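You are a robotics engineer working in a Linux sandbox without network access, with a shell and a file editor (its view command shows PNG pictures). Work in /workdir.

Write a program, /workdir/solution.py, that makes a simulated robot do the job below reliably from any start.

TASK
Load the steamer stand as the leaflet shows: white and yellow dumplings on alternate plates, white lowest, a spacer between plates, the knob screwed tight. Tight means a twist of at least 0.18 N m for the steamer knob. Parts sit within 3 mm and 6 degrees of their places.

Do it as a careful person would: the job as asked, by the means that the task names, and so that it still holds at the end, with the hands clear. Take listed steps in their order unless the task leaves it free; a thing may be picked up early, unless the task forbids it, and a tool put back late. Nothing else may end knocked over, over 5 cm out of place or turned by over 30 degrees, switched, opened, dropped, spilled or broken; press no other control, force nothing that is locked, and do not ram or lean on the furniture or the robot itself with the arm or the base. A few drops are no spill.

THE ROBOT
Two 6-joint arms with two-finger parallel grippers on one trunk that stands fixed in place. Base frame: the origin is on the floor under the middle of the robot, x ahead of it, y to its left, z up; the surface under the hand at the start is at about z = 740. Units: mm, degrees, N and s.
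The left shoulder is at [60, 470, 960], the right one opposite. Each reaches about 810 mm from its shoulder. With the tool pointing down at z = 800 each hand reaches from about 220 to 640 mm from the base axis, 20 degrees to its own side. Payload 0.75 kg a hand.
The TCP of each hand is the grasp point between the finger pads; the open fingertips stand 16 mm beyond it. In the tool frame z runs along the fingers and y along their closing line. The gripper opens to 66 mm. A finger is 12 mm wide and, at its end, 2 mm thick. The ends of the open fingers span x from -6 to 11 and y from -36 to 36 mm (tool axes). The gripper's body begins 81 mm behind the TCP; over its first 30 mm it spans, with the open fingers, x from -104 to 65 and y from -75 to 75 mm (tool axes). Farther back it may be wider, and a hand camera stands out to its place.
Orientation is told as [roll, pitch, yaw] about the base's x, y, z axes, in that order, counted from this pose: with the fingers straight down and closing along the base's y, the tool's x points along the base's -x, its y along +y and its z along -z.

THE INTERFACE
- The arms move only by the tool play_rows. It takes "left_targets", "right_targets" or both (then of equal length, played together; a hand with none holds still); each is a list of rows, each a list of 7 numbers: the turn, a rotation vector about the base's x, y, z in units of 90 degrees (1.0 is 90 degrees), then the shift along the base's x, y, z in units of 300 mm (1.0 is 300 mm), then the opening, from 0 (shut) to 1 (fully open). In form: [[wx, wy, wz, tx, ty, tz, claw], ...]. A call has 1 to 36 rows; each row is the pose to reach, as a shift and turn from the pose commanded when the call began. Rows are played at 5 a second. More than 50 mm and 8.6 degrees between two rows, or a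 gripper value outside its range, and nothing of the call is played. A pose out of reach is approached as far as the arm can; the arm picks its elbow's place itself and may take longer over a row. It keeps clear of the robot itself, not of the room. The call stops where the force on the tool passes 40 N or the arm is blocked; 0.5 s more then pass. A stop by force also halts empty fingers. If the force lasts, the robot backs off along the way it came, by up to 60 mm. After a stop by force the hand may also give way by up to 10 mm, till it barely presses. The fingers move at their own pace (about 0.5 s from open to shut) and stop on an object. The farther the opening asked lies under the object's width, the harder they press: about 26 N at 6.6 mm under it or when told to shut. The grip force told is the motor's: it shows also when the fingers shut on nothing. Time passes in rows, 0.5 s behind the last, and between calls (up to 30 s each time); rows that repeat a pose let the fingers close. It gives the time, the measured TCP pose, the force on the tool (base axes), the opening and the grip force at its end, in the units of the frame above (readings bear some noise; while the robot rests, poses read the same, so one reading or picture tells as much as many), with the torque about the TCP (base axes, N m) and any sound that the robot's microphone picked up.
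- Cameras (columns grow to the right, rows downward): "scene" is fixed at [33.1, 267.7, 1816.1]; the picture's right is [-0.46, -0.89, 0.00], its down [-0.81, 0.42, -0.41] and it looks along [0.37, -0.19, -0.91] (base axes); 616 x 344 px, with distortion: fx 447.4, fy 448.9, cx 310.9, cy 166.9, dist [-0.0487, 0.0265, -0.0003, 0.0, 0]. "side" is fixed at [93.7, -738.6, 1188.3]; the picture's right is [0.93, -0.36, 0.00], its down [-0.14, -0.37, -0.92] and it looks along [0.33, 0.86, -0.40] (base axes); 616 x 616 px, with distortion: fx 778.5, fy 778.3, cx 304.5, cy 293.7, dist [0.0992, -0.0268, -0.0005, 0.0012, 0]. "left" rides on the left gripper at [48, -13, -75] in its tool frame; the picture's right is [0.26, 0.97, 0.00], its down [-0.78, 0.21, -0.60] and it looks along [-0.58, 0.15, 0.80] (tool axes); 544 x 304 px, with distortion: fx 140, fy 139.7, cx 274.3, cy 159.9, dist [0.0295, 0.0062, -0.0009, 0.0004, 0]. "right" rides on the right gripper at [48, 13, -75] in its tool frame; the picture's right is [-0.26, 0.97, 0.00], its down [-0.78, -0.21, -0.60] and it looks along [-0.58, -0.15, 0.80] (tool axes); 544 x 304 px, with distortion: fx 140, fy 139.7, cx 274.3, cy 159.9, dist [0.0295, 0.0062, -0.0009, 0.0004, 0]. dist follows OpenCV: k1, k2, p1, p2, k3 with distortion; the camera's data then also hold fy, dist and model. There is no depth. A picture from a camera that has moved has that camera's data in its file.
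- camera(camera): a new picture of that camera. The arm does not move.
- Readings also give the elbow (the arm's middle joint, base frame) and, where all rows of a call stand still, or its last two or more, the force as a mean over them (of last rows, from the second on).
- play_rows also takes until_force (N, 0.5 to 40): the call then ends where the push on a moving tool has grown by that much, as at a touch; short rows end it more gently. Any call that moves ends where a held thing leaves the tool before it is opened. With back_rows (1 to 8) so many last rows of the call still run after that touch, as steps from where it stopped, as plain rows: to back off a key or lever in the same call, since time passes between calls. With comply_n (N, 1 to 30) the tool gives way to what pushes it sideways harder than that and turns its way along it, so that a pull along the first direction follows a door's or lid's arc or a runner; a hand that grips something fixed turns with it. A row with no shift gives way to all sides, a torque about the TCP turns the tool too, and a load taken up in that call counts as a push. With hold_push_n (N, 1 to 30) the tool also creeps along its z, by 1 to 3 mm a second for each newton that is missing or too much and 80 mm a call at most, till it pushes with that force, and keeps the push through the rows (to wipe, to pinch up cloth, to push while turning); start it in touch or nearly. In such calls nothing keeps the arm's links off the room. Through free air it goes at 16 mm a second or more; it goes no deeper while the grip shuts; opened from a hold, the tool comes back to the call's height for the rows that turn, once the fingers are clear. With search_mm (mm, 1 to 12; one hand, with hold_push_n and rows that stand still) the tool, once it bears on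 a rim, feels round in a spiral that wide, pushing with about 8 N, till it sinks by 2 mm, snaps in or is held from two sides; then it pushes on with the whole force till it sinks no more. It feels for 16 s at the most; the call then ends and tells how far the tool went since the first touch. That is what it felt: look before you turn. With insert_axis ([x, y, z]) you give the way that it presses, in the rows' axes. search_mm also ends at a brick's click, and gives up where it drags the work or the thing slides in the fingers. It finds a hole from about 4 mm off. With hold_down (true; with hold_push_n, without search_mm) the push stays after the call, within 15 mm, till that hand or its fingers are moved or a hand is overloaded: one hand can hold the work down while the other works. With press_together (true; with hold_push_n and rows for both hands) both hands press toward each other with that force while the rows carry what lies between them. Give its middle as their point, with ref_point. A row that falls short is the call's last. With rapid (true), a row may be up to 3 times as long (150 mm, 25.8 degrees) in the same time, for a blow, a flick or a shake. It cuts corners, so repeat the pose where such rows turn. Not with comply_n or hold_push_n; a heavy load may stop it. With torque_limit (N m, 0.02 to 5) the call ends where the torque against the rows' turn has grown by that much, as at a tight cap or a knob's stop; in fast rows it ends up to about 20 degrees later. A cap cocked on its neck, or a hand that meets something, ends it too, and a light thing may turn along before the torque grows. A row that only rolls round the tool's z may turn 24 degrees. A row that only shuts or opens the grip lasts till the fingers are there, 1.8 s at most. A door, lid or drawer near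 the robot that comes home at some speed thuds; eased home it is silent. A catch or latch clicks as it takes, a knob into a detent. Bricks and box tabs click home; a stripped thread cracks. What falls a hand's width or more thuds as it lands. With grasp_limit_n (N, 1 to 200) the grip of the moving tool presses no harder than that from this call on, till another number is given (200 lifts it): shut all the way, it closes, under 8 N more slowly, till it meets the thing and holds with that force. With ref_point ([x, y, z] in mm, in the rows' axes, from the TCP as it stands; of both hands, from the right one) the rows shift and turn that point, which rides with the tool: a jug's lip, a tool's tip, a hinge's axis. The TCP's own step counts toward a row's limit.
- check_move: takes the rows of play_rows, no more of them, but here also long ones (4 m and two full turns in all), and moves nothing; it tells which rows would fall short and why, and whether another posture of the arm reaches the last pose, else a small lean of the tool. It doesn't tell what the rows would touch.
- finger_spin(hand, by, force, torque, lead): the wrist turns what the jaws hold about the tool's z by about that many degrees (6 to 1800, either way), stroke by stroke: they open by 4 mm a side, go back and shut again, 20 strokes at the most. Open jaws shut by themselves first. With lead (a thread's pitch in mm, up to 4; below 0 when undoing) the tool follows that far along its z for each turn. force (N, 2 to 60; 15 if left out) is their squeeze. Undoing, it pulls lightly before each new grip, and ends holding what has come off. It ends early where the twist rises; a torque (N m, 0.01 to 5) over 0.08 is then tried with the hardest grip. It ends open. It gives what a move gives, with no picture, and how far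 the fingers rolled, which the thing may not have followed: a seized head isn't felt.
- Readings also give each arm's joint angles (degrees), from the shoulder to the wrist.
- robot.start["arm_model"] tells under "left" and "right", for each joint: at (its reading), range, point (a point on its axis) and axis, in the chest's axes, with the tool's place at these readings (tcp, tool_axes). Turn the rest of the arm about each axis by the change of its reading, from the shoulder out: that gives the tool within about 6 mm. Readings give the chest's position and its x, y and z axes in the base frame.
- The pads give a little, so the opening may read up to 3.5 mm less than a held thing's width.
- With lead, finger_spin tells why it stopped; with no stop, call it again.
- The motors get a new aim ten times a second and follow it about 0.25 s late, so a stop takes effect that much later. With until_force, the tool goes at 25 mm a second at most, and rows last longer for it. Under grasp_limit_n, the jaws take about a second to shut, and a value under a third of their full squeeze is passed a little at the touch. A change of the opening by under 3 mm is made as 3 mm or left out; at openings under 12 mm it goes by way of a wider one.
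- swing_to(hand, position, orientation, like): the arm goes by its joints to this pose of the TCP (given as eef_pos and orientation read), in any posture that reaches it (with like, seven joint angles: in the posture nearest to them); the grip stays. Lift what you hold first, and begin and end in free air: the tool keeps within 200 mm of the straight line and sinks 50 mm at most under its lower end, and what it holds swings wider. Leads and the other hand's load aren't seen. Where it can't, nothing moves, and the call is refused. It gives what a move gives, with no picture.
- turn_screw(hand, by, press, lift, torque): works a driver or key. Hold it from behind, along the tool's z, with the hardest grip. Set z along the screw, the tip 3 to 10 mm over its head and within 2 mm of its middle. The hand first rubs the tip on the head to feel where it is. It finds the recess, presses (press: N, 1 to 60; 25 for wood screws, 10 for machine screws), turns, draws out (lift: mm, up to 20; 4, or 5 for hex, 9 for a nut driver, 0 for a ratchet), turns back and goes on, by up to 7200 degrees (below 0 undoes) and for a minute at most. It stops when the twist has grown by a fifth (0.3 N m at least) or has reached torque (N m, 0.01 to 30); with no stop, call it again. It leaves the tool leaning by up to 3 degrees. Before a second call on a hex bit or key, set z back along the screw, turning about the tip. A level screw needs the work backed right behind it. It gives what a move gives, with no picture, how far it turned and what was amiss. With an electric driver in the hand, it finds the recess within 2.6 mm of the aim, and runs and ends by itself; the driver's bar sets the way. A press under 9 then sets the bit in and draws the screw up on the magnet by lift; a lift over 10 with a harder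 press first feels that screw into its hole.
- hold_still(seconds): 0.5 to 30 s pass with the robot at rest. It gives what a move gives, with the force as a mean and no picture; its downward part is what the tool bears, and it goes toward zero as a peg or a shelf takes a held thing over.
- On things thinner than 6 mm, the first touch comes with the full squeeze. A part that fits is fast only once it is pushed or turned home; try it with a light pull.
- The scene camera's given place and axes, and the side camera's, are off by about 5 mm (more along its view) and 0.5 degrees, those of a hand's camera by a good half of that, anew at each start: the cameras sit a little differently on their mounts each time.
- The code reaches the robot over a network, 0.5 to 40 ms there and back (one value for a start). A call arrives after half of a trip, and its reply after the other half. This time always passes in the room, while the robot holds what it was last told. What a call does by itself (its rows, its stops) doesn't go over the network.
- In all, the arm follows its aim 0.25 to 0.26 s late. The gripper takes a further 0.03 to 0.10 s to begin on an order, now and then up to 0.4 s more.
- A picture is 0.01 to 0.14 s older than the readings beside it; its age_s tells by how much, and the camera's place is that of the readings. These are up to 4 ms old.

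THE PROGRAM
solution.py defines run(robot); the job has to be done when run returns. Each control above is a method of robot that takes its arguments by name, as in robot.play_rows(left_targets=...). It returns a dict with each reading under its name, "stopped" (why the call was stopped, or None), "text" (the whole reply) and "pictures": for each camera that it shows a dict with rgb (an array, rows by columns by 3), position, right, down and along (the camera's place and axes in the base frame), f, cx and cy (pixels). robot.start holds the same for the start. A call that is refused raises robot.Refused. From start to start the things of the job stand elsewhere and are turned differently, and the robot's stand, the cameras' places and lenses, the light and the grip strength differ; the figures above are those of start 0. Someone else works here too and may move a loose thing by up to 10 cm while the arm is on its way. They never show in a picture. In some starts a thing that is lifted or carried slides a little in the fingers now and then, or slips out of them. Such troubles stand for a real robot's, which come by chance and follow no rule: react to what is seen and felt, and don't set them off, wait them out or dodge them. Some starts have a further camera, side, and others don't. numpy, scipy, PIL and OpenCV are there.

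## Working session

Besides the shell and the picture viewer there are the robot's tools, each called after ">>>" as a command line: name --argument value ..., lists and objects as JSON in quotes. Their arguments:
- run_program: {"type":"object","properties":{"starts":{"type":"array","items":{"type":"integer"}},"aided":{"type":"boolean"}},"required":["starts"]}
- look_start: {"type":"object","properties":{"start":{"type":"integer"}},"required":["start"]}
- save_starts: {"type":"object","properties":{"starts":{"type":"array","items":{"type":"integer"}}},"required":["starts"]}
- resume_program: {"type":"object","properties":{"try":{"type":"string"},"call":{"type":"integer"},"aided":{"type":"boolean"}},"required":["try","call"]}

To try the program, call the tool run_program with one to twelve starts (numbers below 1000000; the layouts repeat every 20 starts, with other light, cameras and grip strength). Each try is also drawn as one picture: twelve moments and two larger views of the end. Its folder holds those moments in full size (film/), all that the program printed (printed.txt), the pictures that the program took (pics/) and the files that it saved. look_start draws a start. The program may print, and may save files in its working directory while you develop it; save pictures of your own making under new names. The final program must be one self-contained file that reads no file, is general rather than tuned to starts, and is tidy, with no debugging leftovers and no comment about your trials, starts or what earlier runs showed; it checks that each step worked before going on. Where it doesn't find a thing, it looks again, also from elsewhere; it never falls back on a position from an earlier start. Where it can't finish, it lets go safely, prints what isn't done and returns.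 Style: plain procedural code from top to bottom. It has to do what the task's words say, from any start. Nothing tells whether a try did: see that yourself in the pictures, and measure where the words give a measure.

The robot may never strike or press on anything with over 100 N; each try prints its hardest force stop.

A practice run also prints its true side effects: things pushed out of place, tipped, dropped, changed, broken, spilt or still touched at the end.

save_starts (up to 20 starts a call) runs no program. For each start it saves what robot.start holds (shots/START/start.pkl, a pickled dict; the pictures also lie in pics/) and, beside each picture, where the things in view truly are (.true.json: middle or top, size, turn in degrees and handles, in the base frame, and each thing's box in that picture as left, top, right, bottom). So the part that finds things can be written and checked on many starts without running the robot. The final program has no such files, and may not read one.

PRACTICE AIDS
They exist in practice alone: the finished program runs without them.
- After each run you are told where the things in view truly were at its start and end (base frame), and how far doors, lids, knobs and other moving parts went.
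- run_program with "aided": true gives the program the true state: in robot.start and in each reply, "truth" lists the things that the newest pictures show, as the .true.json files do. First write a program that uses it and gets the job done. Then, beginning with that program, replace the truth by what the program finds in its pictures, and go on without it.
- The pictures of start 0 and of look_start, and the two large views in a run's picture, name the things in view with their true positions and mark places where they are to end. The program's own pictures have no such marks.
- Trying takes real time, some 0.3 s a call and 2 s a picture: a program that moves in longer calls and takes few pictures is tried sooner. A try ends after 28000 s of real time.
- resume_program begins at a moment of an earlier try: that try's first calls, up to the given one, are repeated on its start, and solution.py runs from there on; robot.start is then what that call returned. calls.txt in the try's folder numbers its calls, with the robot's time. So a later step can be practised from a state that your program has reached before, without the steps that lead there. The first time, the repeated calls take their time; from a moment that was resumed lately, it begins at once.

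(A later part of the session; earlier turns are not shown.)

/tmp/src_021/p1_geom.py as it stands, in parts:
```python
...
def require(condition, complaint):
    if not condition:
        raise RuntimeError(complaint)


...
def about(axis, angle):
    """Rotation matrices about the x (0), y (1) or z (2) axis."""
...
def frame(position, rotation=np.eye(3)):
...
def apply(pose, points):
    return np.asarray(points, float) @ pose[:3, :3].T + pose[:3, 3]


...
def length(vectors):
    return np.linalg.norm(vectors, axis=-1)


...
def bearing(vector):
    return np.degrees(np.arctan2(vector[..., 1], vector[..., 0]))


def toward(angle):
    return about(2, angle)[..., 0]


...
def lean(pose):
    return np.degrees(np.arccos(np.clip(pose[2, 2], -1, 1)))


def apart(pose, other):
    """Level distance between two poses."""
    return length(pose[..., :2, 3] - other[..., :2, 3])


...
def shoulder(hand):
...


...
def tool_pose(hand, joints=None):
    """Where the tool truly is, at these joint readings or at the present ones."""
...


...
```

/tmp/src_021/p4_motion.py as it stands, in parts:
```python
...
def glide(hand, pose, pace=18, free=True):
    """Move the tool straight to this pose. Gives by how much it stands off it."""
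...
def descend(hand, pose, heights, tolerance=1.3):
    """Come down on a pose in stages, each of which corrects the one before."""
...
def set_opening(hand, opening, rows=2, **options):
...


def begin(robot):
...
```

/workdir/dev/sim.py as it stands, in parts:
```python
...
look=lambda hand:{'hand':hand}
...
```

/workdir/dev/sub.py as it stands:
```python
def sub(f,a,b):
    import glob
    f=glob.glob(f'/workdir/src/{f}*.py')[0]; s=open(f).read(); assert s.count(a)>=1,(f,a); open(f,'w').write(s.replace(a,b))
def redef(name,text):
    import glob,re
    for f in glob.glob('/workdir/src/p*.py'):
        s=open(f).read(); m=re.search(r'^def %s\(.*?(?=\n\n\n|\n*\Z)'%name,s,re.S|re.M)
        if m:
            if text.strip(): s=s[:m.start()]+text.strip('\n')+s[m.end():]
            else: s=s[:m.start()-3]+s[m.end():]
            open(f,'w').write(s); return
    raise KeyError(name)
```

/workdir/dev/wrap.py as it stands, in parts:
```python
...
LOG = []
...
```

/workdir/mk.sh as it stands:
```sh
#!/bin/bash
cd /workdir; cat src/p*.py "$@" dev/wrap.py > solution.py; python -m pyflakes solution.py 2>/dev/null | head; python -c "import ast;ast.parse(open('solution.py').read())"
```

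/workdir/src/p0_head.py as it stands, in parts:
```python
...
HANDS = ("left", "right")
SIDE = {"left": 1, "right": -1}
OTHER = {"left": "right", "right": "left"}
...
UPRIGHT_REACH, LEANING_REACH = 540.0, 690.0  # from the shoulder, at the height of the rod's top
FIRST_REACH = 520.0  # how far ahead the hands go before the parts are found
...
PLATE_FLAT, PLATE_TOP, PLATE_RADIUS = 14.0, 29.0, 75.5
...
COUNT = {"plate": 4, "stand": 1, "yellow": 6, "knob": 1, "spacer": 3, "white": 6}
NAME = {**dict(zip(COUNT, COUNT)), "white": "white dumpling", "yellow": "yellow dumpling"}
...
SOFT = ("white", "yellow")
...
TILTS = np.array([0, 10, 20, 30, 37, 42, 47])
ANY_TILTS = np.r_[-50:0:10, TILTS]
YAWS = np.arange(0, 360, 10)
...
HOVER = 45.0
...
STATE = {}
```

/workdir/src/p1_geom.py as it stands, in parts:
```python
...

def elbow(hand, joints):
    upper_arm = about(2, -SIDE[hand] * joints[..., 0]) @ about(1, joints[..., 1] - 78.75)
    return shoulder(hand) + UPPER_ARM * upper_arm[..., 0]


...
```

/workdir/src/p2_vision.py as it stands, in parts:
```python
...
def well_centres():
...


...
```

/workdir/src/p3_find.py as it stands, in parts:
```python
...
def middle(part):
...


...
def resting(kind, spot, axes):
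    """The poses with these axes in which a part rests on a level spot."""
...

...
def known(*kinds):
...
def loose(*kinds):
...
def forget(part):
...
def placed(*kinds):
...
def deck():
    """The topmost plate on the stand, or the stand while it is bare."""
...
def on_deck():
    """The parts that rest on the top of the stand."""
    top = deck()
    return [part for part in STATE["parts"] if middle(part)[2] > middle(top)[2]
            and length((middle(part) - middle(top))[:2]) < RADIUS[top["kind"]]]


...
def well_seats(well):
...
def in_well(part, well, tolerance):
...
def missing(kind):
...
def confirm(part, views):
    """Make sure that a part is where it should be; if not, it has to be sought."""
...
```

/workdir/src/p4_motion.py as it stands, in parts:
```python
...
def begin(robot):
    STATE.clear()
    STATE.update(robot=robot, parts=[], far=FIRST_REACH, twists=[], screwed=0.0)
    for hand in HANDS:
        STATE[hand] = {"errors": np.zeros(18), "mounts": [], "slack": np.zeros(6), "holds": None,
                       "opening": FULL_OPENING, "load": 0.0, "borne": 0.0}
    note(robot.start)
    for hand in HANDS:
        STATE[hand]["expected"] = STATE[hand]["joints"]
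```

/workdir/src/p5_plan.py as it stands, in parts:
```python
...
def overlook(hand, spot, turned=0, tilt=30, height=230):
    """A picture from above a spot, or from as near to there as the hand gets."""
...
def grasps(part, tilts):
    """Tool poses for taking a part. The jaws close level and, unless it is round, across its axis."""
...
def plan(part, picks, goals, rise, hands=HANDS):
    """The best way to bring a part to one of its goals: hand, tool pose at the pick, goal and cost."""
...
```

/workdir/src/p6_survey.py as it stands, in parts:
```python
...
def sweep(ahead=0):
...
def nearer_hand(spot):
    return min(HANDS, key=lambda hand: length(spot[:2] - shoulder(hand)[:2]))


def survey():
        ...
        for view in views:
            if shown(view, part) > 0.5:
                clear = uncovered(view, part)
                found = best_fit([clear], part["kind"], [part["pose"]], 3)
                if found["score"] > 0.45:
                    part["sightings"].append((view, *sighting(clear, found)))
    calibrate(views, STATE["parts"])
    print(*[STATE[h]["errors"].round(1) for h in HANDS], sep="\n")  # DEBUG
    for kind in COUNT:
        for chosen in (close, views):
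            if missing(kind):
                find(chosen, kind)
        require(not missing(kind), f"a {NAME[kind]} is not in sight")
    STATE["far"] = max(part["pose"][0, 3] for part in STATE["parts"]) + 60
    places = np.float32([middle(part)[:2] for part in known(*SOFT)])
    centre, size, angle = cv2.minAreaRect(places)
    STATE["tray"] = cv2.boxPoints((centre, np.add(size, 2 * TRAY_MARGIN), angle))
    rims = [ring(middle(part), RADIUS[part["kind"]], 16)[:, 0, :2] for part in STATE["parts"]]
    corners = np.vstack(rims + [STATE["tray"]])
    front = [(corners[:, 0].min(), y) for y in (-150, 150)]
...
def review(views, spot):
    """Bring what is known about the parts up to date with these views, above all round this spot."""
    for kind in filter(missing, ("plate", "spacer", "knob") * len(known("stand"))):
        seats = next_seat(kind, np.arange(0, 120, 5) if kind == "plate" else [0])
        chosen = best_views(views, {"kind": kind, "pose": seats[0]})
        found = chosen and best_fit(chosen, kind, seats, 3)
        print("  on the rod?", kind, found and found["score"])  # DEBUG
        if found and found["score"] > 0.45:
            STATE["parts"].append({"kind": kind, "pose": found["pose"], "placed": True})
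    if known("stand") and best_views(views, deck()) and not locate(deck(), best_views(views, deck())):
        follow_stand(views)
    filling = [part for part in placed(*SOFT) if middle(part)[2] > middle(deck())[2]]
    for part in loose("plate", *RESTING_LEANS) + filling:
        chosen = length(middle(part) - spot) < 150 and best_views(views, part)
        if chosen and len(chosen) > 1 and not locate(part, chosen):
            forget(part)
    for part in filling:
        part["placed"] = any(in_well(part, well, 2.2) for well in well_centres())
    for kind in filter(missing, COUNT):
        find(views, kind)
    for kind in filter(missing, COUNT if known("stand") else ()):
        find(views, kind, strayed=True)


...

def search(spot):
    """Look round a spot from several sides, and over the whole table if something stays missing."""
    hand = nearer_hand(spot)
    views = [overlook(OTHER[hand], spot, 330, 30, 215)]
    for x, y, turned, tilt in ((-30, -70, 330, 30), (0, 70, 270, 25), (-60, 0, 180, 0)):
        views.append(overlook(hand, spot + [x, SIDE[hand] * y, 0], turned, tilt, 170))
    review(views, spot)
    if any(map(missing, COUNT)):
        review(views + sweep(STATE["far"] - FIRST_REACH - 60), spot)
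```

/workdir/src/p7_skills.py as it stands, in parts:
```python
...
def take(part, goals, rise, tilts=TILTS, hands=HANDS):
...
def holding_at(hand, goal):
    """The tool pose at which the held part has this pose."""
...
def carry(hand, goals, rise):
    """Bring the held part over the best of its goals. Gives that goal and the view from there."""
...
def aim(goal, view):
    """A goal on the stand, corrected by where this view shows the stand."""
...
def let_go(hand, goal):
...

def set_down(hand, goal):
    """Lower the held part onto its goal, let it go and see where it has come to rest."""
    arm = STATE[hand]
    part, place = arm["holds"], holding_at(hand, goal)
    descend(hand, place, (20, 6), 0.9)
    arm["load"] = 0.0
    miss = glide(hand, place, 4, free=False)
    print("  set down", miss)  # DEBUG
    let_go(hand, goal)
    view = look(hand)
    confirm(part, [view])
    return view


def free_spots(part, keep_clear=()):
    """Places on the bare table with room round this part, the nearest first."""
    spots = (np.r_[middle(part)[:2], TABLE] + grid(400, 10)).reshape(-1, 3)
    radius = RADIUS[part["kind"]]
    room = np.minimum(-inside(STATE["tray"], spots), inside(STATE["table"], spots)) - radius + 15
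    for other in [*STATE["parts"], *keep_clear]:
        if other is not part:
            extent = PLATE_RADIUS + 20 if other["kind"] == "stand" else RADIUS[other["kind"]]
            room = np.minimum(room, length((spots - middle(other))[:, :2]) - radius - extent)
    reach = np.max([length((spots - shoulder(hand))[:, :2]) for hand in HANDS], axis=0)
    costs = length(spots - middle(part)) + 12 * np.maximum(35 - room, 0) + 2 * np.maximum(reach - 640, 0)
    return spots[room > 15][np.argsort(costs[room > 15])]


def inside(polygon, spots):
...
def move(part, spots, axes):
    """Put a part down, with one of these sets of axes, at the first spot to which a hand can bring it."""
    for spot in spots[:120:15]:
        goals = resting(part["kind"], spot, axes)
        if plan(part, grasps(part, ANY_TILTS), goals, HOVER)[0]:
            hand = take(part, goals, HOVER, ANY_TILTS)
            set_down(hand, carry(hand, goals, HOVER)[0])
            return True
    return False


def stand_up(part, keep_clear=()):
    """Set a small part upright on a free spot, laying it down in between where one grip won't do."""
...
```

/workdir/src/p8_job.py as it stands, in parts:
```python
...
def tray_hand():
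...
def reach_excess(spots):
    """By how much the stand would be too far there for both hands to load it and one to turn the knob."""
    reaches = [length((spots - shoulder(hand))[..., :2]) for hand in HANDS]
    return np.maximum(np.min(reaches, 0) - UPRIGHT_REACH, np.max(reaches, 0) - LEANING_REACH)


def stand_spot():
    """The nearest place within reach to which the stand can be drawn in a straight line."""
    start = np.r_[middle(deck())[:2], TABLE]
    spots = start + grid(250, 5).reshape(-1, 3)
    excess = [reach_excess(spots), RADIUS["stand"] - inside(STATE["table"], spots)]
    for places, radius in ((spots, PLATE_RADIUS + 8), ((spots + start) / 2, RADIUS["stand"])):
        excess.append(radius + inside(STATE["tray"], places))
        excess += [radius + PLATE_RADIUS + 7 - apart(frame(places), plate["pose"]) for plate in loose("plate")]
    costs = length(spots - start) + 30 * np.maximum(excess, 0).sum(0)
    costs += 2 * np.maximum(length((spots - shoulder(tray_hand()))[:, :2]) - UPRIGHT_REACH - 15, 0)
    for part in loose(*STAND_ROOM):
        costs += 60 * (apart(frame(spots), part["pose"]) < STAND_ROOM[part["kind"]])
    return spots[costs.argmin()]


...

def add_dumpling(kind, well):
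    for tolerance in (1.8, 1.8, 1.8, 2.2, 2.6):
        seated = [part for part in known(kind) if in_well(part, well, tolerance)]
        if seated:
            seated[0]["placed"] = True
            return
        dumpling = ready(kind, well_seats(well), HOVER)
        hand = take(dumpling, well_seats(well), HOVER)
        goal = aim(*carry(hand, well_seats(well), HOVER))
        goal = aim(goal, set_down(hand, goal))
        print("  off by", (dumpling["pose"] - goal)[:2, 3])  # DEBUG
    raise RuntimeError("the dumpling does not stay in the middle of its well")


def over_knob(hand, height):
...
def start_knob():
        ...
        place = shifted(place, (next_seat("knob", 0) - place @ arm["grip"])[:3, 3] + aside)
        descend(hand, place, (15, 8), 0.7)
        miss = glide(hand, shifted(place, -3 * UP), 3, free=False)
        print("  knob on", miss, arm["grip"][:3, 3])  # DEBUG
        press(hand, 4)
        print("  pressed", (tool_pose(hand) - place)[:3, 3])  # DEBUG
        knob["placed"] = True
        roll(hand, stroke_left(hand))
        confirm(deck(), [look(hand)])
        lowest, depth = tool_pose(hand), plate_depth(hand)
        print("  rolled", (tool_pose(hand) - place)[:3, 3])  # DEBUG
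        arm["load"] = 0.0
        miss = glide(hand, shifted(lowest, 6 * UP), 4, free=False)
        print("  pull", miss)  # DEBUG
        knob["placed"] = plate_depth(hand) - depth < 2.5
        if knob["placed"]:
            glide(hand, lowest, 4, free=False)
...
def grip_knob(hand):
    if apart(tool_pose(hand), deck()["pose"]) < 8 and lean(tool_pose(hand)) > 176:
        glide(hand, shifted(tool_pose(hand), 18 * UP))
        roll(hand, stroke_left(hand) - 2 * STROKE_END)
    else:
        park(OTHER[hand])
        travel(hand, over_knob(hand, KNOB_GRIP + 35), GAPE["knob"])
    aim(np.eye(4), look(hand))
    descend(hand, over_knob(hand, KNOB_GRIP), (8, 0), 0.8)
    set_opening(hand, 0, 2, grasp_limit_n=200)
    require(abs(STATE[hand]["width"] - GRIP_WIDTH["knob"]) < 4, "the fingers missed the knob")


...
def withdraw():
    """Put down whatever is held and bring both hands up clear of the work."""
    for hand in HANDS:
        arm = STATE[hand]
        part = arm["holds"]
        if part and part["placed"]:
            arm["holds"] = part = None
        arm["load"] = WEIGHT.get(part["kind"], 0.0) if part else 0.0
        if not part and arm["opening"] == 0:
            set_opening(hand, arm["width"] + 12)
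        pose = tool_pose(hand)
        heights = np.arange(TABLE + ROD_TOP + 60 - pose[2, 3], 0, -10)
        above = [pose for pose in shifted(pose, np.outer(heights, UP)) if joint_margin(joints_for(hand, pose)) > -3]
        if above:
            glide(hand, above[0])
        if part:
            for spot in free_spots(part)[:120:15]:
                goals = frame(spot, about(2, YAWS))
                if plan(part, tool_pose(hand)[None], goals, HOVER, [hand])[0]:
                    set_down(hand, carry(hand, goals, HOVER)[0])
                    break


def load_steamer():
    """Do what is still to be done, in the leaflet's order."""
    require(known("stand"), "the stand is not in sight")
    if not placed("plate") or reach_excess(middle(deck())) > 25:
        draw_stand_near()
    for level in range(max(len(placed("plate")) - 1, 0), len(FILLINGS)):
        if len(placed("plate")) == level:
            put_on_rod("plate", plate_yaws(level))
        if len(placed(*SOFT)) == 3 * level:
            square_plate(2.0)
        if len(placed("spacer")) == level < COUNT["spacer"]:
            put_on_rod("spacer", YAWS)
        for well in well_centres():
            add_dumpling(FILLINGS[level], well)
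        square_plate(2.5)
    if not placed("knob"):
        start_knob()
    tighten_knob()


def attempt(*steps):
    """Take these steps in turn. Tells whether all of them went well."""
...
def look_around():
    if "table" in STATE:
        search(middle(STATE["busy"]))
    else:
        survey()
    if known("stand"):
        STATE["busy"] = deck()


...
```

View /workdir/v/a.png

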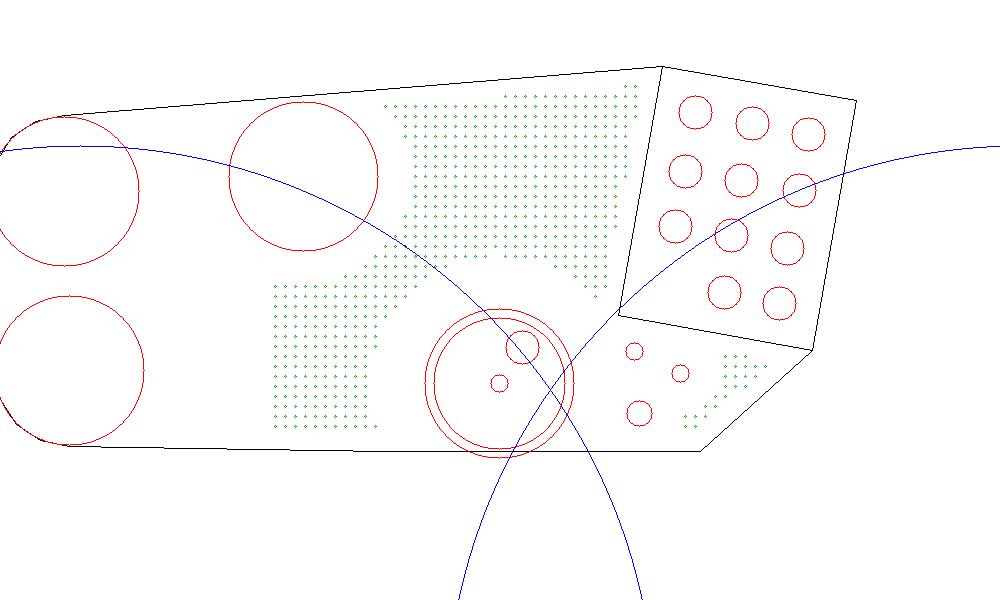

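```bash
cd /workdir && python - <<'E'
import sys,re; sys.path.insert(0,'dev')
from sub import *
redef('ready','''
def hand_over(part, goals, rise, tilts, hands):
    """Bring a part to where a hand that gets at its goals can take it: into an empty well or onto the table."""
    there = dict(part, pose=goals[0])
    hand = plan(there, grasps(there, tilts), goals[:1], rise, hands)[0]
    require(hand, f"no hand gets at the place for the {NAME[part['kind']]}")
    wells = [well_seats(well)[0, :3, 3] for well in well_centres()
             if part["kind"] in SOFT and not any(in_well(other, well, 30) for other in on_deck())]
    spots = [spot for spot in free_spots(part) if reach(hand, spot) < UPRIGHT_REACH + 35]
    for spot in wells + spots[:120:15]:
        there = dict(part, pose=frame(spot))
        if plan(there, grasps(there, tilts), goals, rise, hands)[0] and move(part, [spot], about(2, YAWS)):
            return


def ready(kind, goals, rise, tilts=TILTS, hands=HANDS):
    """A loose part of this kind near the goals, upright and where it can be taken."""
    parts = sorted(loose(kind), key=lambda part: apart(part["pose"], goals[0]))
    require(parts, f"no {NAME[kind]} is in sight")
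    costs = []
    for part in parts[:3]:
        if lean(part["pose"]) > 20:
            stand_up(part)
        costs.append(plan(part, grasps(part, tilts), goals, rise, hands)[3])
        if costs[-1] < 1.5 or apart(part["pose"], deck()["pose"]) < PLATE_RADIUS:
            break
    if min(costs) == np.inf:
        hand_over(parts[0], goals, rise, tilts, hands)
    return parts[np.argmin(costs)]
''')
sub('p1','''def elbow(''','''def reach(hand, spots):
    """Level distance from a shoulder."""
    return length(spots[..., :2] - shoulder(hand)[:2])


def elbow(''')
sub('p6','''key=lambda hand: length(spot[:2] - shoulder(hand)[:2]))''','''key=lambda hand: reach(hand, spot))''')
sub('p7','''    reach = np.max([length((spots - shoulder(hand))[:, :2]) for hand in HANDS], axis=0)
''','''    farther = np.max([reach(hand, spots) for hand in HANDS], axis=0)
''')
sub('p7','np.maximum(reach - 640, 0)','np.maximum(farther - 640, 0)')
sub('p8','[length((spots - shoulder(hand))[..., :2]) for hand in HANDS]','[reach(hand, spots) for hand in HANDS]')
sub('p8','length((spots - shoulder(tray_hand()))[:, :2])','reach(tray_hand(), spots)')
sub('p8','''        for well in well_centres():
            add_dumpling''','''        for well in sorted(well_centres(), key=lambda well: -reach(tray_hand(), apply(deck()["pose"], well))):
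            add_dumpling''')
redef('add_dumpling','''
def add_dumpling(kind, well):
    for tolerance in (1.8, 1.8, 1.8, 2.2, 2.6):
        seated = [part for part in known(kind) if in_well(part, well, 8 if part["placed"] else tolerance)]
        if seated:
            seated[0]["placed"] = True
            return
        dumpling = ready(kind, well_seats(well), HOVER)
        hand = take(dumpling, well_seats(well), HOVER)
        goal = aim(*carry(hand, well_seats(well), HOVER))
        set_down(hand, goal)
        print("  off by", (dumpling["pose"] - well_seats(well)[0])[:2, 3])  # DEBUG
    raise RuntimeError("the dumpling does not stay in the middle of its well")
''')
sub('p8','''        goal = aim(*carry(hand, well_seats(well), HOVER))
        set_down(hand, goal)
''','''        set_down(hand, well_seats(well))
''')
sub('p8','''        hand = take(dumpling, well_seats(well), HOVER)
        set_down(hand, well_seats(well))''','''        set_down(take(dumpling, well_seats(well), HOVER), well_seats(well))''')
redef('aim','')
sub('p8','aim(np.eye(4), look(hand))','confirm(deck(), [look(hand)])')
redef('set_down','''
def set_down(hand, goals):
    """Bring the held part onto the best of its goals, let it go and see where it has come to rest."""
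    arm, before = STATE[hand], deck()["pose"]
    part = arm["holds"]
    goal, view = carry(hand, goals, HOVER)
    on_stand = apart(goal, before) < PLATE_RADIUS
    if on_stand:
        confirm(deck(), [view])
        goal = deck()["pose"] @ np.linalg.inv(before) @ goal
    place = holding_at(hand, goal)
    descend(hand, place, (20, 6), 0.9)
    arm["load"] = 0.0
    miss = glide(hand, place, 4, free=False)
    print("  set down", miss)  # DEBUG
    let_go(hand, goal)
    view = look(hand)
    if on_stand:
        confirm(deck(), [view])
    confirm(part, [view])
''')
sub('p7','''            hand = take(part, goals, HOVER, ANY_TILTS)
            set_down(hand, carry(hand, goals, HOVER)[0])''','''            set_down(take(part, goals, HOVER, ANY_TILTS), goals)''')
sub('p8','''                goals = frame(spot, about(2, YAWS))
                if plan(part, tool_pose(hand)[None], goals, HOVER, [hand])[0]:
                    set_down(hand, carry(hand, goals, HOVER)[0])''','''                goals = resting(part["kind"], spot, about(2, YAWS) @ axes)
                if plan(part, tool_pose(hand)[None], goals, HOVER, [hand])[0]:
                    set_down(hand, goals)''')
sub('p8','''            for spot in free_spots(part)[:120:15]:''','''            axes = part["pose"][:3, :3] if lean(part["pose"]) > 20 else np.eye(3)
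            for spot in free_spots(part)[:120:15]:''')
sub('p3','''    return [part for part in STATE["parts"] if middle(part)[2] > middle(top)[2]
''','''    return [part for part in STATE["parts"] if 0 < middle(part)[2] - middle(top)[2] < 35
''')
sub('p6','''[part for part in placed(*SOFT) if middle(part)[2] > middle(deck())[2]]''','''[part for part in on_deck() if part["kind"] in SOFT and part["placed"]]''')
sub('p3','if 0 < middle(part)[2] - middle(top)[2] < 35','if part is not top and -3 < middle(part)[2] - middle(top)[2] < 35')
sub('p8','''    require(known("stand"), "the stand is not in sight")
''','''    for part in sorted(on_deck(), key=lambda part: -middle(part)[2]):
        if not part["placed"] and not (part["kind"] in SOFT and any(in_well(part, well, 9) for well in well_centres())):
            stand_up(part)
''')
sub('p8','''    if known("stand"):
        STATE["busy"] = deck()
''','''    for kind in COUNT:
        require(not missing(kind), f"a {NAME[kind]} is not in sight")
    STATE["busy"] = deck()
''')
redef('search','''
def search(spot):
    """Look round a spot from several sides, other ones each time, and over the whole table if something stays missing."""
    hand = nearer_hand(spot)
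    STATE["searches"] += 1
    centre = spot + 25 * toward(137.5 * STATE["searches"])
    views = [overlook(OTHER[hand], centre, 330, 30, 215)]
    for x, y, turned, tilt in ((-30, -70, 330, 30), (0, 70, 270, 25), (-60, 0, 180, 0)):
        views.append(overlook(hand, centre + [x, SIDE[hand] * y, 0], turned, tilt, 150))
    review(views, spot)
    if any(map(missing, COUNT)):
        review(views + sweep(STATE["far"] - FIRST_REACH - 60), spot)
''')
sub('p4','twists=[], screwed=0.0','searches=0, twists=[], screwed=0.0')
E
grep -n "reach" src/p2*.py src/p3*.py src/p1*.py | grep "def \|for reach"; (python dev/sim.py 10 0 16 > /tmp/a.txt 2>&1 & python dev/sim.py 14 17 9 19 > /tmp/b.txt 2>&1; wait; cat /tmp/a.txt /tmp/b.txt)
```

```text
src/p2_vision.py:159:def edge_offsets(view, kind, pose, reach):
src/p2_vision.py:179:def hole_offsets(view, pose, reach):
src/p2_vision.py:196:def fit(views, kind, guess, spread, reaches=(3, 2, 1.5, 1.5)):
src/p2_vision.py:204:    for reach in reaches:
src/p3_find.py:16:def likely_spots(view, kind, centre, reach, count):
src/p3_find.py:73:def best_fit(views, kind, poses, reach, askew=False):
src/p1_geom.py:79:def grid(reach, step):
src/p1_geom.py:91:def reach(hand, spots):
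10 True [571.  61.] [396.  51.] R619 kn37 SP37 sp37 ST47 PL47 SP47 wh37 WH42 wh37 wh30 PL47 sp37 ye-50 YE30 ye42 ye30 PL37 sp37 wh47 wh37 wh30 PL30 ye47 ye42 ye42 KN-50 KN0 t33 [] []
0 True [385.  61.] [380.  36.] R598 ST47 PL47 sp47 WH42 wh30 wh30 PL47 SP42 ye-50 YE30 ye30 ye30 PL37 SP42 wh42 wh37 wh30 PL30 ye47 ye37 ye30 KN0 t39 [] []
16 True [421.  25.] [376.  35.] R595 SP20 ST47 PL47 SP47 WH37 wh30 wh30 PL47 SP47 ye-50 YE30 ye30 ye30 PL37 sp10 wh42 wh37 wh37 PL30 ye47 ye37 ye30 KN0 t48 [] []
14 True [428. -44.] [423. -74.] R537 st47 PL47 sp47 wh37 wh30 wh30 PL47 sp20 ye42 ye30 ye20 PL47 sp30 wh30 wh30 wh30 PL47 ye37 ye30 ye20 kn0 t29 [] []
17 True [565. -18.] [405. -43.] R549 kn20 SP20 SP30 sp37 st47 PL47 SP47 wh37 wh30 wh20 PL47 sp30 ye42 ye37 ye42 PL42 SP37 wh30 wh30 wh20 PL42 ye37 ye30 ye37 kn0 t27 [] []
9 True [418. -37.] [428. -77.] R537 kn20 kn47 st47 PL47 sp47 wh42 wh30 wh30 PL47 sp20 ye47 ye20 ye30 PL47 sp30 wh30 wh30 wh30 PL47 ye37 ye30 ye20 kn0 t32 [] []
19 True [514.  43.] [339.   8.] R553 KN30 SP20 SP37 sp20 ST47 PL47 sp47 WH42 wh0 wh30 PL47 SP30 ye30 ye30 ye20 PL37 sp30 wh30 wh30 wh30 PL30 ye37 ye30 ye30 KN0 t52 [] []
```

```bash
cd /workdir && sed -i -E 's/\breach\((hand|tray_hand)/from_shoulder(\1/g' src/*.py && python - <<'E'
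import sys,re; sys.path.insert(0,'dev')
from sub import *
sub('p7','for spot in wells + spots[:120:15]:','for spot in sorted(wells, key=lambda spot: length(spot - middle(part))) + spots[:120:15]:')
E
cat > dev/drop.py <<'E'
def true_of(part):
    T = next(l[2]['truth'] for l in LOG[::-1] if l[0] == 'camera')
    T = T['things'] if isinstance(T, dict) else T
    t = min(T, key=lambda t: length(np.array(t['centre']) - middle(part)))
    print("  TRUE", t['name'], t['centre'], 'tilt', t['tilt'], 'yaw', t['yaw'], 'mine', middle(part).round(), round(lean(part['pose'])), round(bearing(part['pose'][:3, 2])))
_set_down = set_down
def set_down(hand, goals):
    part = STATE[hand]["holds"]
    _set_down(hand, goals)
    true_of(part)
def run(robot):
    begin(robot)
    attempt(withdraw, look_around)
    rng = np.random.default_rng(int(abs(robot.start['left_eef_pos'][0]) * 10))
    def drop(kind):
        part = min((p for p in known(kind) if inside(STATE["tray"], [middle(p)])[0] > 0), key=lambda p: apart(p["pose"], deck()["pose"]))
        for spot in free_spots(part)[::10]:
            goals = resting(kind, spot, (about(2, YAWS)[:, None] @ about(1, rng.choice([70, 80, 90])) @ about(2, YAWS[::3])).reshape(-1, 3, 3))
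            if plan(part, grasps(part, ANY_TILTS), goals, HOVER)[0]: break
        hand = take(part, goals, HOVER, ANY_TILTS)
        carry(hand, goals, rng.choice([45, 70]))
        set_opening(hand, 50)
        STATE[hand]["holds"] = None
        forget(part)
        print("Dropped", kind, len(LOG))
    for kind in ("white", "yellow", "white", "yellow", "white"):
        attempt(lambda: drop(kind))
        if not attempt(withdraw, look_around): break
        part = STATE["parts"][-1]
        true_of(part)
        if not attempt(lambda: stand_up(part)): attempt(withdraw, look_around)
E
./mk.sh dev/drop.py
```

```text
(no output)
```

>>> run_program --starts '[6,11,4]' --aided true

```text
start 6: the program ran to its end; ended at 528 s after 268 calls; force stops 0; side effects: none; picture: runs/023_start6/film.png
truly, at the start (base frame, mm): steamer stand middle [546.0, -39.0, 826.0], turned -70.0 degrees; steamer plate middle [416.0, 175.0, 754.0], turned -90.0 degrees; white dumpling middle [446.0, -287.0, 759.0], turned 51.0 degrees; white dumpling middle [472.0, -341.0, 759.0], turned 77.0 degrees; white dumpling middle [495.0, -393.0, 759.0], turned -25.0 degrees; brass spacer middle [333.0, 16.0, 750.0], turned -99.0 degrees; steamer plate middle [598.0, 175.0, 754.0], turned -65.0 degrees; yellow dumpling middle [548.0, -238.0, 759.0], turned 29.0 degrees; yellow dumpling middle [572.0, -289.0, 759.0], turned -131.0 degrees; yellow dumpling middle [599.0, -341.0, 759.0], turned 149.0 degrees; brass spacer middle [431.0, -49.0, 750.0], turned -63.0 degrees; steamer plate middle [411.0, 383.0, 754.0], turned -44.0 degrees; white dumpling middle [497.0, -263.0, 759.0], turned -96.0 degrees; white dumpling middle [521.0, -314.0, 759.0], turned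 39.0 degrees; white dumpling middle [546.0, -366.0, 759.0], turned 78.0 degrees; brass spacer middle [396.0, 35.0, 750.0], turned -111.0 degrees
truly, at the end (base frame, mm): steamer stand middle [546.0, -39.0, 826.0], turned -70.0 degrees; steamer plate middle [416.0, 175.0, 754.0], turned -90.0 degrees; white dumpling middle [391.0, -198.0, 755.0], turned 103.0 degrees; white dumpling middle [472.0, -341.0, 759.0], turned 77.0 degrees; white dumpling middle [495.0, -393.0, 759.0], turned -25.0 degrees; brass spacer middle [333.0, 16.0, 750.0], turned -99.0 degrees; steamer plate middle [598.0, 175.0, 754.0], turned -65.0 degrees; yellow dumpling middle [468.0, -184.0, 752.0], turned -43.0 degrees; yellow dumpling middle [572.0, -289.0, 759.0], turned -131.0 degrees; yellow dumpling middle [599.0, -341.0, 759.0], turned 149.0 degrees; brass spacer middle [431.0, -49.0, 750.0], turned -63.0 degrees; steamer plate middle [411.0, 383.0, 754.0], turned -44.0 degrees; white dumpling middle [421.0, -139.0, 752.0], turned 172.0 degrees; white dumpling middle [354.0, -146.0, 752.0], turned 94.0 degrees; white dumpling middle [546.0, -366.0, 759.0], turned 78.0 degrees; brass spacer middle [396.0, 35.0, 750.0], turned -111.0 degrees
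Dropped white 66
Dropped yellow 109
Dropped white 156
Dropped yellow 197
Dropped white 238
calls 269 pics 80 cpu 121

start 11: the program ran to its end; ended at 537 s after 256 calls; force stops 0; side effects: none; picture: runs/023_start11/film.png
truly, at the start (base frame, mm): steamer stand middle [503.0, -145.0, 826.0], turned -86.0 degrees; steamer plate middle [366.0, 75.0, 754.0], turned -90.0 degrees; white dumpling middle [343.0, -408.0, 759.0], turned 48.0 degrees; white dumpling middle [366.0, -463.0, 759.0], turned 74.0 degrees; white dumpling middle [387.0, -516.0, 759.0], turned -28.0 degrees; brass spacer middle [301.0, -42.0, 750.0], turned -150.0 degrees; steamer plate middle [593.0, 59.0, 754.0], turned -82.0 degrees; yellow dumpling middle [447.0, -364.0, 759.0], turned 26.0 degrees; yellow dumpling middle [469.0, -416.0, 759.0], turned -134.0 degrees; yellow dumpling middle [493.0, -470.0, 759.0], turned 146.0 degrees; brass spacer middle [428.0, -34.0, 750.0], turned -73.0 degrees; steamer plate middle [362.0, 267.0, 754.0], turned -40.0 degrees; white dumpling middle [395.0, -386.0, 759.0], turned -99.0 degrees; white dumpling middle [416.0, -439.0, 759.0], turned 36.0 degrees; white dumpling middle [438.0, -492.0, 759.0], turned 75.0 degrees; brass spacer middle [330.0, -170.0, 750.0], turned -3.0 degrees
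truly, at the end (base frame, mm): steamer stand middle [442.0, -125.0, 826.0], turned -79.0 degrees; steamer plate middle [366.0, 75.0, 754.0], turned -90.0 degrees; white dumpling middle [322.0, -304.0, 755.0], turned 30.0 degrees; white dumpling middle [366.0, -463.0, 759.0], turned 74.0 degrees; white dumpling middle [387.0, -516.0, 759.0], turned -28.0 degrees; brass spacer middle [301.0, -42.0, 750.0], turned -150.0 degrees; steamer plate middle [593.0, 59.0, 754.0], turned -82.0 degrees; yellow dumpling middle [358.0, -296.0, 757.0], turned -154.0 degrees; yellow dumpling middle [469.0, -416.0, 759.0], turned -134.0 degrees; yellow dumpling middle [493.0, -470.0, 759.0], turned 146.0 degrees; brass spacer middle [428.0, -34.0, 750.0], turned -73.0 degrees; steamer plate middle [362.0, 267.0, 754.0], turned -40.0 degrees; white dumpling middle [311.0, -103.0, 752.0], turned -65.0 degrees; white dumpling middle [475.0, 14.0, 755.0], turned 83.0 degrees; white dumpling middle [438.0, -492.0, 759.0], turned 75.0 degrees; brass spacer middle [330.0, -170.0, 750.0], turned -3.0 degrees
Dropped white 69
Dropped yellow 113
Dropped white 151
Dropped yellow 190
Mishap: no hand gets at the yellow dumpling.
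Dropped white 228
calls 257 pics 80 cpu 119

start 4: the program ran to its end; ended at 522 s after 266 calls; force stops 0; side effects: none; picture: runs/023_start4/film.png
truly, at the start (base frame, mm): steamer stand middle [448.0, -59.0, 826.0], turned -116.0 degrees; steamer plate middle [316.0, 175.0, 754.0], turned -90.0 degrees; white dumpling middle [341.0, -274.0, 759.0], turned 29.0 degrees; white dumpling middle [345.0, -334.0, 759.0], turned 55.0 degrees; white dumpling middle [348.0, -391.0, 759.0], turned -47.0 degrees; brass spacer middle [264.0, 66.0, 750.0], turned -61.0 degrees; steamer plate middle [527.0, 185.0, 754.0], turned -82.0 degrees; yellow dumpling middle [453.0, -266.0, 759.0], turned 7.0 degrees; yellow dumpling middle [458.0, -322.0, 759.0], turned -152.0 degrees; yellow dumpling middle [463.0, -381.0, 759.0], turned 127.0 degrees; brass spacer middle [254.0, 2.0, 750.0], turned -88.0 degrees; steamer plate middle [316.0, 355.0, 754.0], turned -40.0 degrees; white dumpling middle [397.0, -271.0, 759.0], turned -117.0 degrees; white dumpling middle [401.0, -327.0, 759.0], turned 17.0 degrees; white dumpling middle [405.0, -384.0, 759.0], turned 57.0 degrees; brass spacer middle [236.0, -40.0, 750.0], turned -65.0 degrees
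truly, at the end (base frame, mm): steamer stand middle [448.0, -59.0, 826.0], turned -116.0 degrees; steamer plate middle [316.0, 175.0, 754.0], turned -90.0 degrees; white dumpling middle [324.0, 39.0, 755.0], turned -6.0 degrees; white dumpling middle [345.0, -334.0, 759.0], turned 55.0 degrees; white dumpling middle [348.0, -391.0, 759.0], turned -47.0 degrees; brass spacer middle [264.0, 66.0, 750.0], turned -61.0 degrees; steamer plate middle [527.0, 185.0, 754.0], turned -82.0 degrees; yellow dumpling middle [369.0, -188.0, 755.0], turned -2.0 degrees; yellow dumpling middle [458.0, -322.0, 759.0], turned -152.0 degrees; yellow dumpling middle [463.0, -381.0, 759.0], turned 127.0 degrees; brass spacer middle [254.0, 2.0, 750.0], turned -88.0 degrees; steamer plate middle [316.0, 355.0, 754.0], turned -40.0 degrees; white dumpling middle [287.0, -86.0, 755.0], turned -173.0 degrees; white dumpling middle [258.0, -132.0, 755.0], turned 110.0 degrees; white dumpling middle [405.0, -384.0, 759.0], turned 57.0 degrees; brass spacer middle [236.0, -40.0, 750.0], turned -65.0 degrees
Dropped white 70
Dropped yellow 112
Dropped white 153
Dropped yellow 195
Dropped white 238
calls 267 pics 79 cpu 119
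```

```bash
cd /workdir && for s in 6 11 4; do echo "#### $s"; sed -n '/^Dropped/,$p' runs/023_start$s/trace.txt | grep "Dropped\|find\|TRUE\|Mishap" | sed 's/ dumpling//' | cut -c1-120; done
```

```text
#### 6
Dropped white 66
  find white (433,-148,756)0.92 (447,-290,756)0.70 (473,-345,756)0.67
  TRUE white [432.0, -148.0, 752.0] tilt 132 yaw 172.0 mine [ 434. -149.  757.] 0 0
  TRUE white [420.0, -139.0, 752.0] tilt 133 yaw 172.0 mine [ 423. -140.  753.] 0 77
Dropped yellow 109
  find yellow (387,-24,756)0.80
  TRUE brass spacer [431.0, -49.0, 750.0] tilt 0 yaw -63.0 mine [387. -25. 757.] 0 0
  TRUE brass spacer [431.0, -49.0, 750.0] tilt 0 yaw -63.0 mine [380. -26. 753.] 0 165
Dropped white 156
  find white (383,-191,755)0.93 (472,-344,756)0.67 (522,-317,756)0.66
  TRUE white [381.0, -188.0, 755.0] tilt 0 yaw 100.0 mine [ 384. -192.  756.] 0 0
  TRUE white [392.0, -197.0, 755.0] tilt 0 yaw 99.0 mine [ 394. -201.  753.] 0 -35
Dropped yellow 197
  find yellow (467,-212,756)0.95
  TRUE yellow [468.0, -206.0, 752.0] tilt 133 yaw -55.0 mine [ 468. -212.  757.] 0 0
  TRUE yellow [468.0, -184.0, 752.0] tilt 132 yaw -43.0 mine [ 468. -190.  753.] 0 92
Dropped white 238
  find white (390,-166,756)0.87 (473,-344,756)0.61 (185,16,756)0.21
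  TRUE white [385.0, -164.0, 752.0] tilt 133 yaw 83.0 mine [ 391. -167.  757.] 0 0
  TRUE white [354.0, -146.0, 752.0] tilt 133 yaw 94.0 mine [ 360. -148.  753.] 0 67
#### 11
Dropped white 69
  find white (332,-133,756)0.91 (290,-197,756)0.43
  TRUE white [329.0, -131.0, 752.0] tilt 133 yaw -69.0 mine [ 332. -134.  757.] 0 0
  TRUE white [311.0, -103.0, 752.0] tilt 133 yaw -65.0 mine [ 314. -106.  753.] 0 -8
Dropped yellow 113
  find yellow (369,-261,755)0.96
  TRUE brass spacer [330.0, -170.0, 750.0] tilt 0 yaw -3.0 mine [ 369. -261.  755.] 0 0
  TRUE brass spacer [330.0, -170.0, 750.0] tilt 0 yaw -3.0 mine [ 350. -240.  753.] 0 87
Dropped white 151
  find white (314,-106,756)0.92 (334,-327,756)0.92 (369,-464,756)0.73
  TRUE white [330.0, -326.0, 755.0] tilt 0 yaw 30.0 mine [ 335. -327.  756.] 0 0
  TRUE white [322.0, -304.0, 755.0] tilt 0 yaw 30.0 mine [ 326. -306.  753.] 0 -150
Dropped yellow 190
  find yellow (361,-294,756)0.84
  TRUE yellow [358.0, -296.0, 757.0] tilt 91 yaw -154.0 mine [ 361. -295.  757.] 0 0
Mishap: no hand gets at the yellow.
Dropped white 228
  find white (420,-258,755)0.92 (443,-493,756)0.74 (371,-464,756)0.74
  TRUE white [415.0, -257.0, 755.0] tilt 0 yaw 4.0 mine [ 421. -259.  756.] 0 0
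  TRUE white [475.0, 14.0, 755.0] tilt 0 yaw 83.0 mine [481.  12. 753.] 0 -18
#### 4
Dropped white 70
  find white (292,-80,756)0.94 (342,-271,756)0.62 (342,-267,756)0.46
  TRUE white [290.0, -81.0, 755.0] tilt 0 yaw -173.0 mine [292. -80. 756.] 0 0
  TRUE white [287.0, -86.0, 755.0] tilt 0 yaw -173.0 mine [290. -84. 753.] 0 -175
Dropped yellow 112
  find yellow (389,-206,755)0.96
  TRUE yellow [388.0, -207.0, 755.0] tilt 0 yaw -2.0 mine [ 390. -206.  756.] 0 0
  TRUE yellow [369.0, -188.0, 755.0] tilt 0 yaw -2.0 mine [ 371. -186.  753.] 0 175
Dropped white 153
  find white (327,49,756)0.94 (290,-84,756)0.90 (290,-84,756)0.90
  TRUE white [325.0, 49.0, 755.0] tilt 0 yaw -9.0 mine [327.  50. 756.] 0 0
  TRUE white [324.0, 39.0, 755.0] tilt 0 yaw -6.0 mine [326.  40. 753.] 0 -92
Dropped yellow 195
  find yellow (333,-55,756)0.93
  TRUE white [287.0, -86.0, 755.0] tilt 0 yaw -173.0 mine [334. -55. 757.] 0 0
  TRUE white [324.0, 39.0, 755.0] tilt 0 yaw -6.0 mine [316. -22. 753.] 0 -65
Dropped white 238
  find white (240,-131,756)0.93 (324,37,756)0.92 (348,-333,756)0.70
  TRUE white [237.0, -132.0, 755.0] tilt 0 yaw 117.0 mine [ 240. -131.  756.] 0 0
  TRUE white [258.0, -132.0, 755.0] tilt 0 yaw 110.0 mine [ 261. -130.  753.] 0 -65
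```

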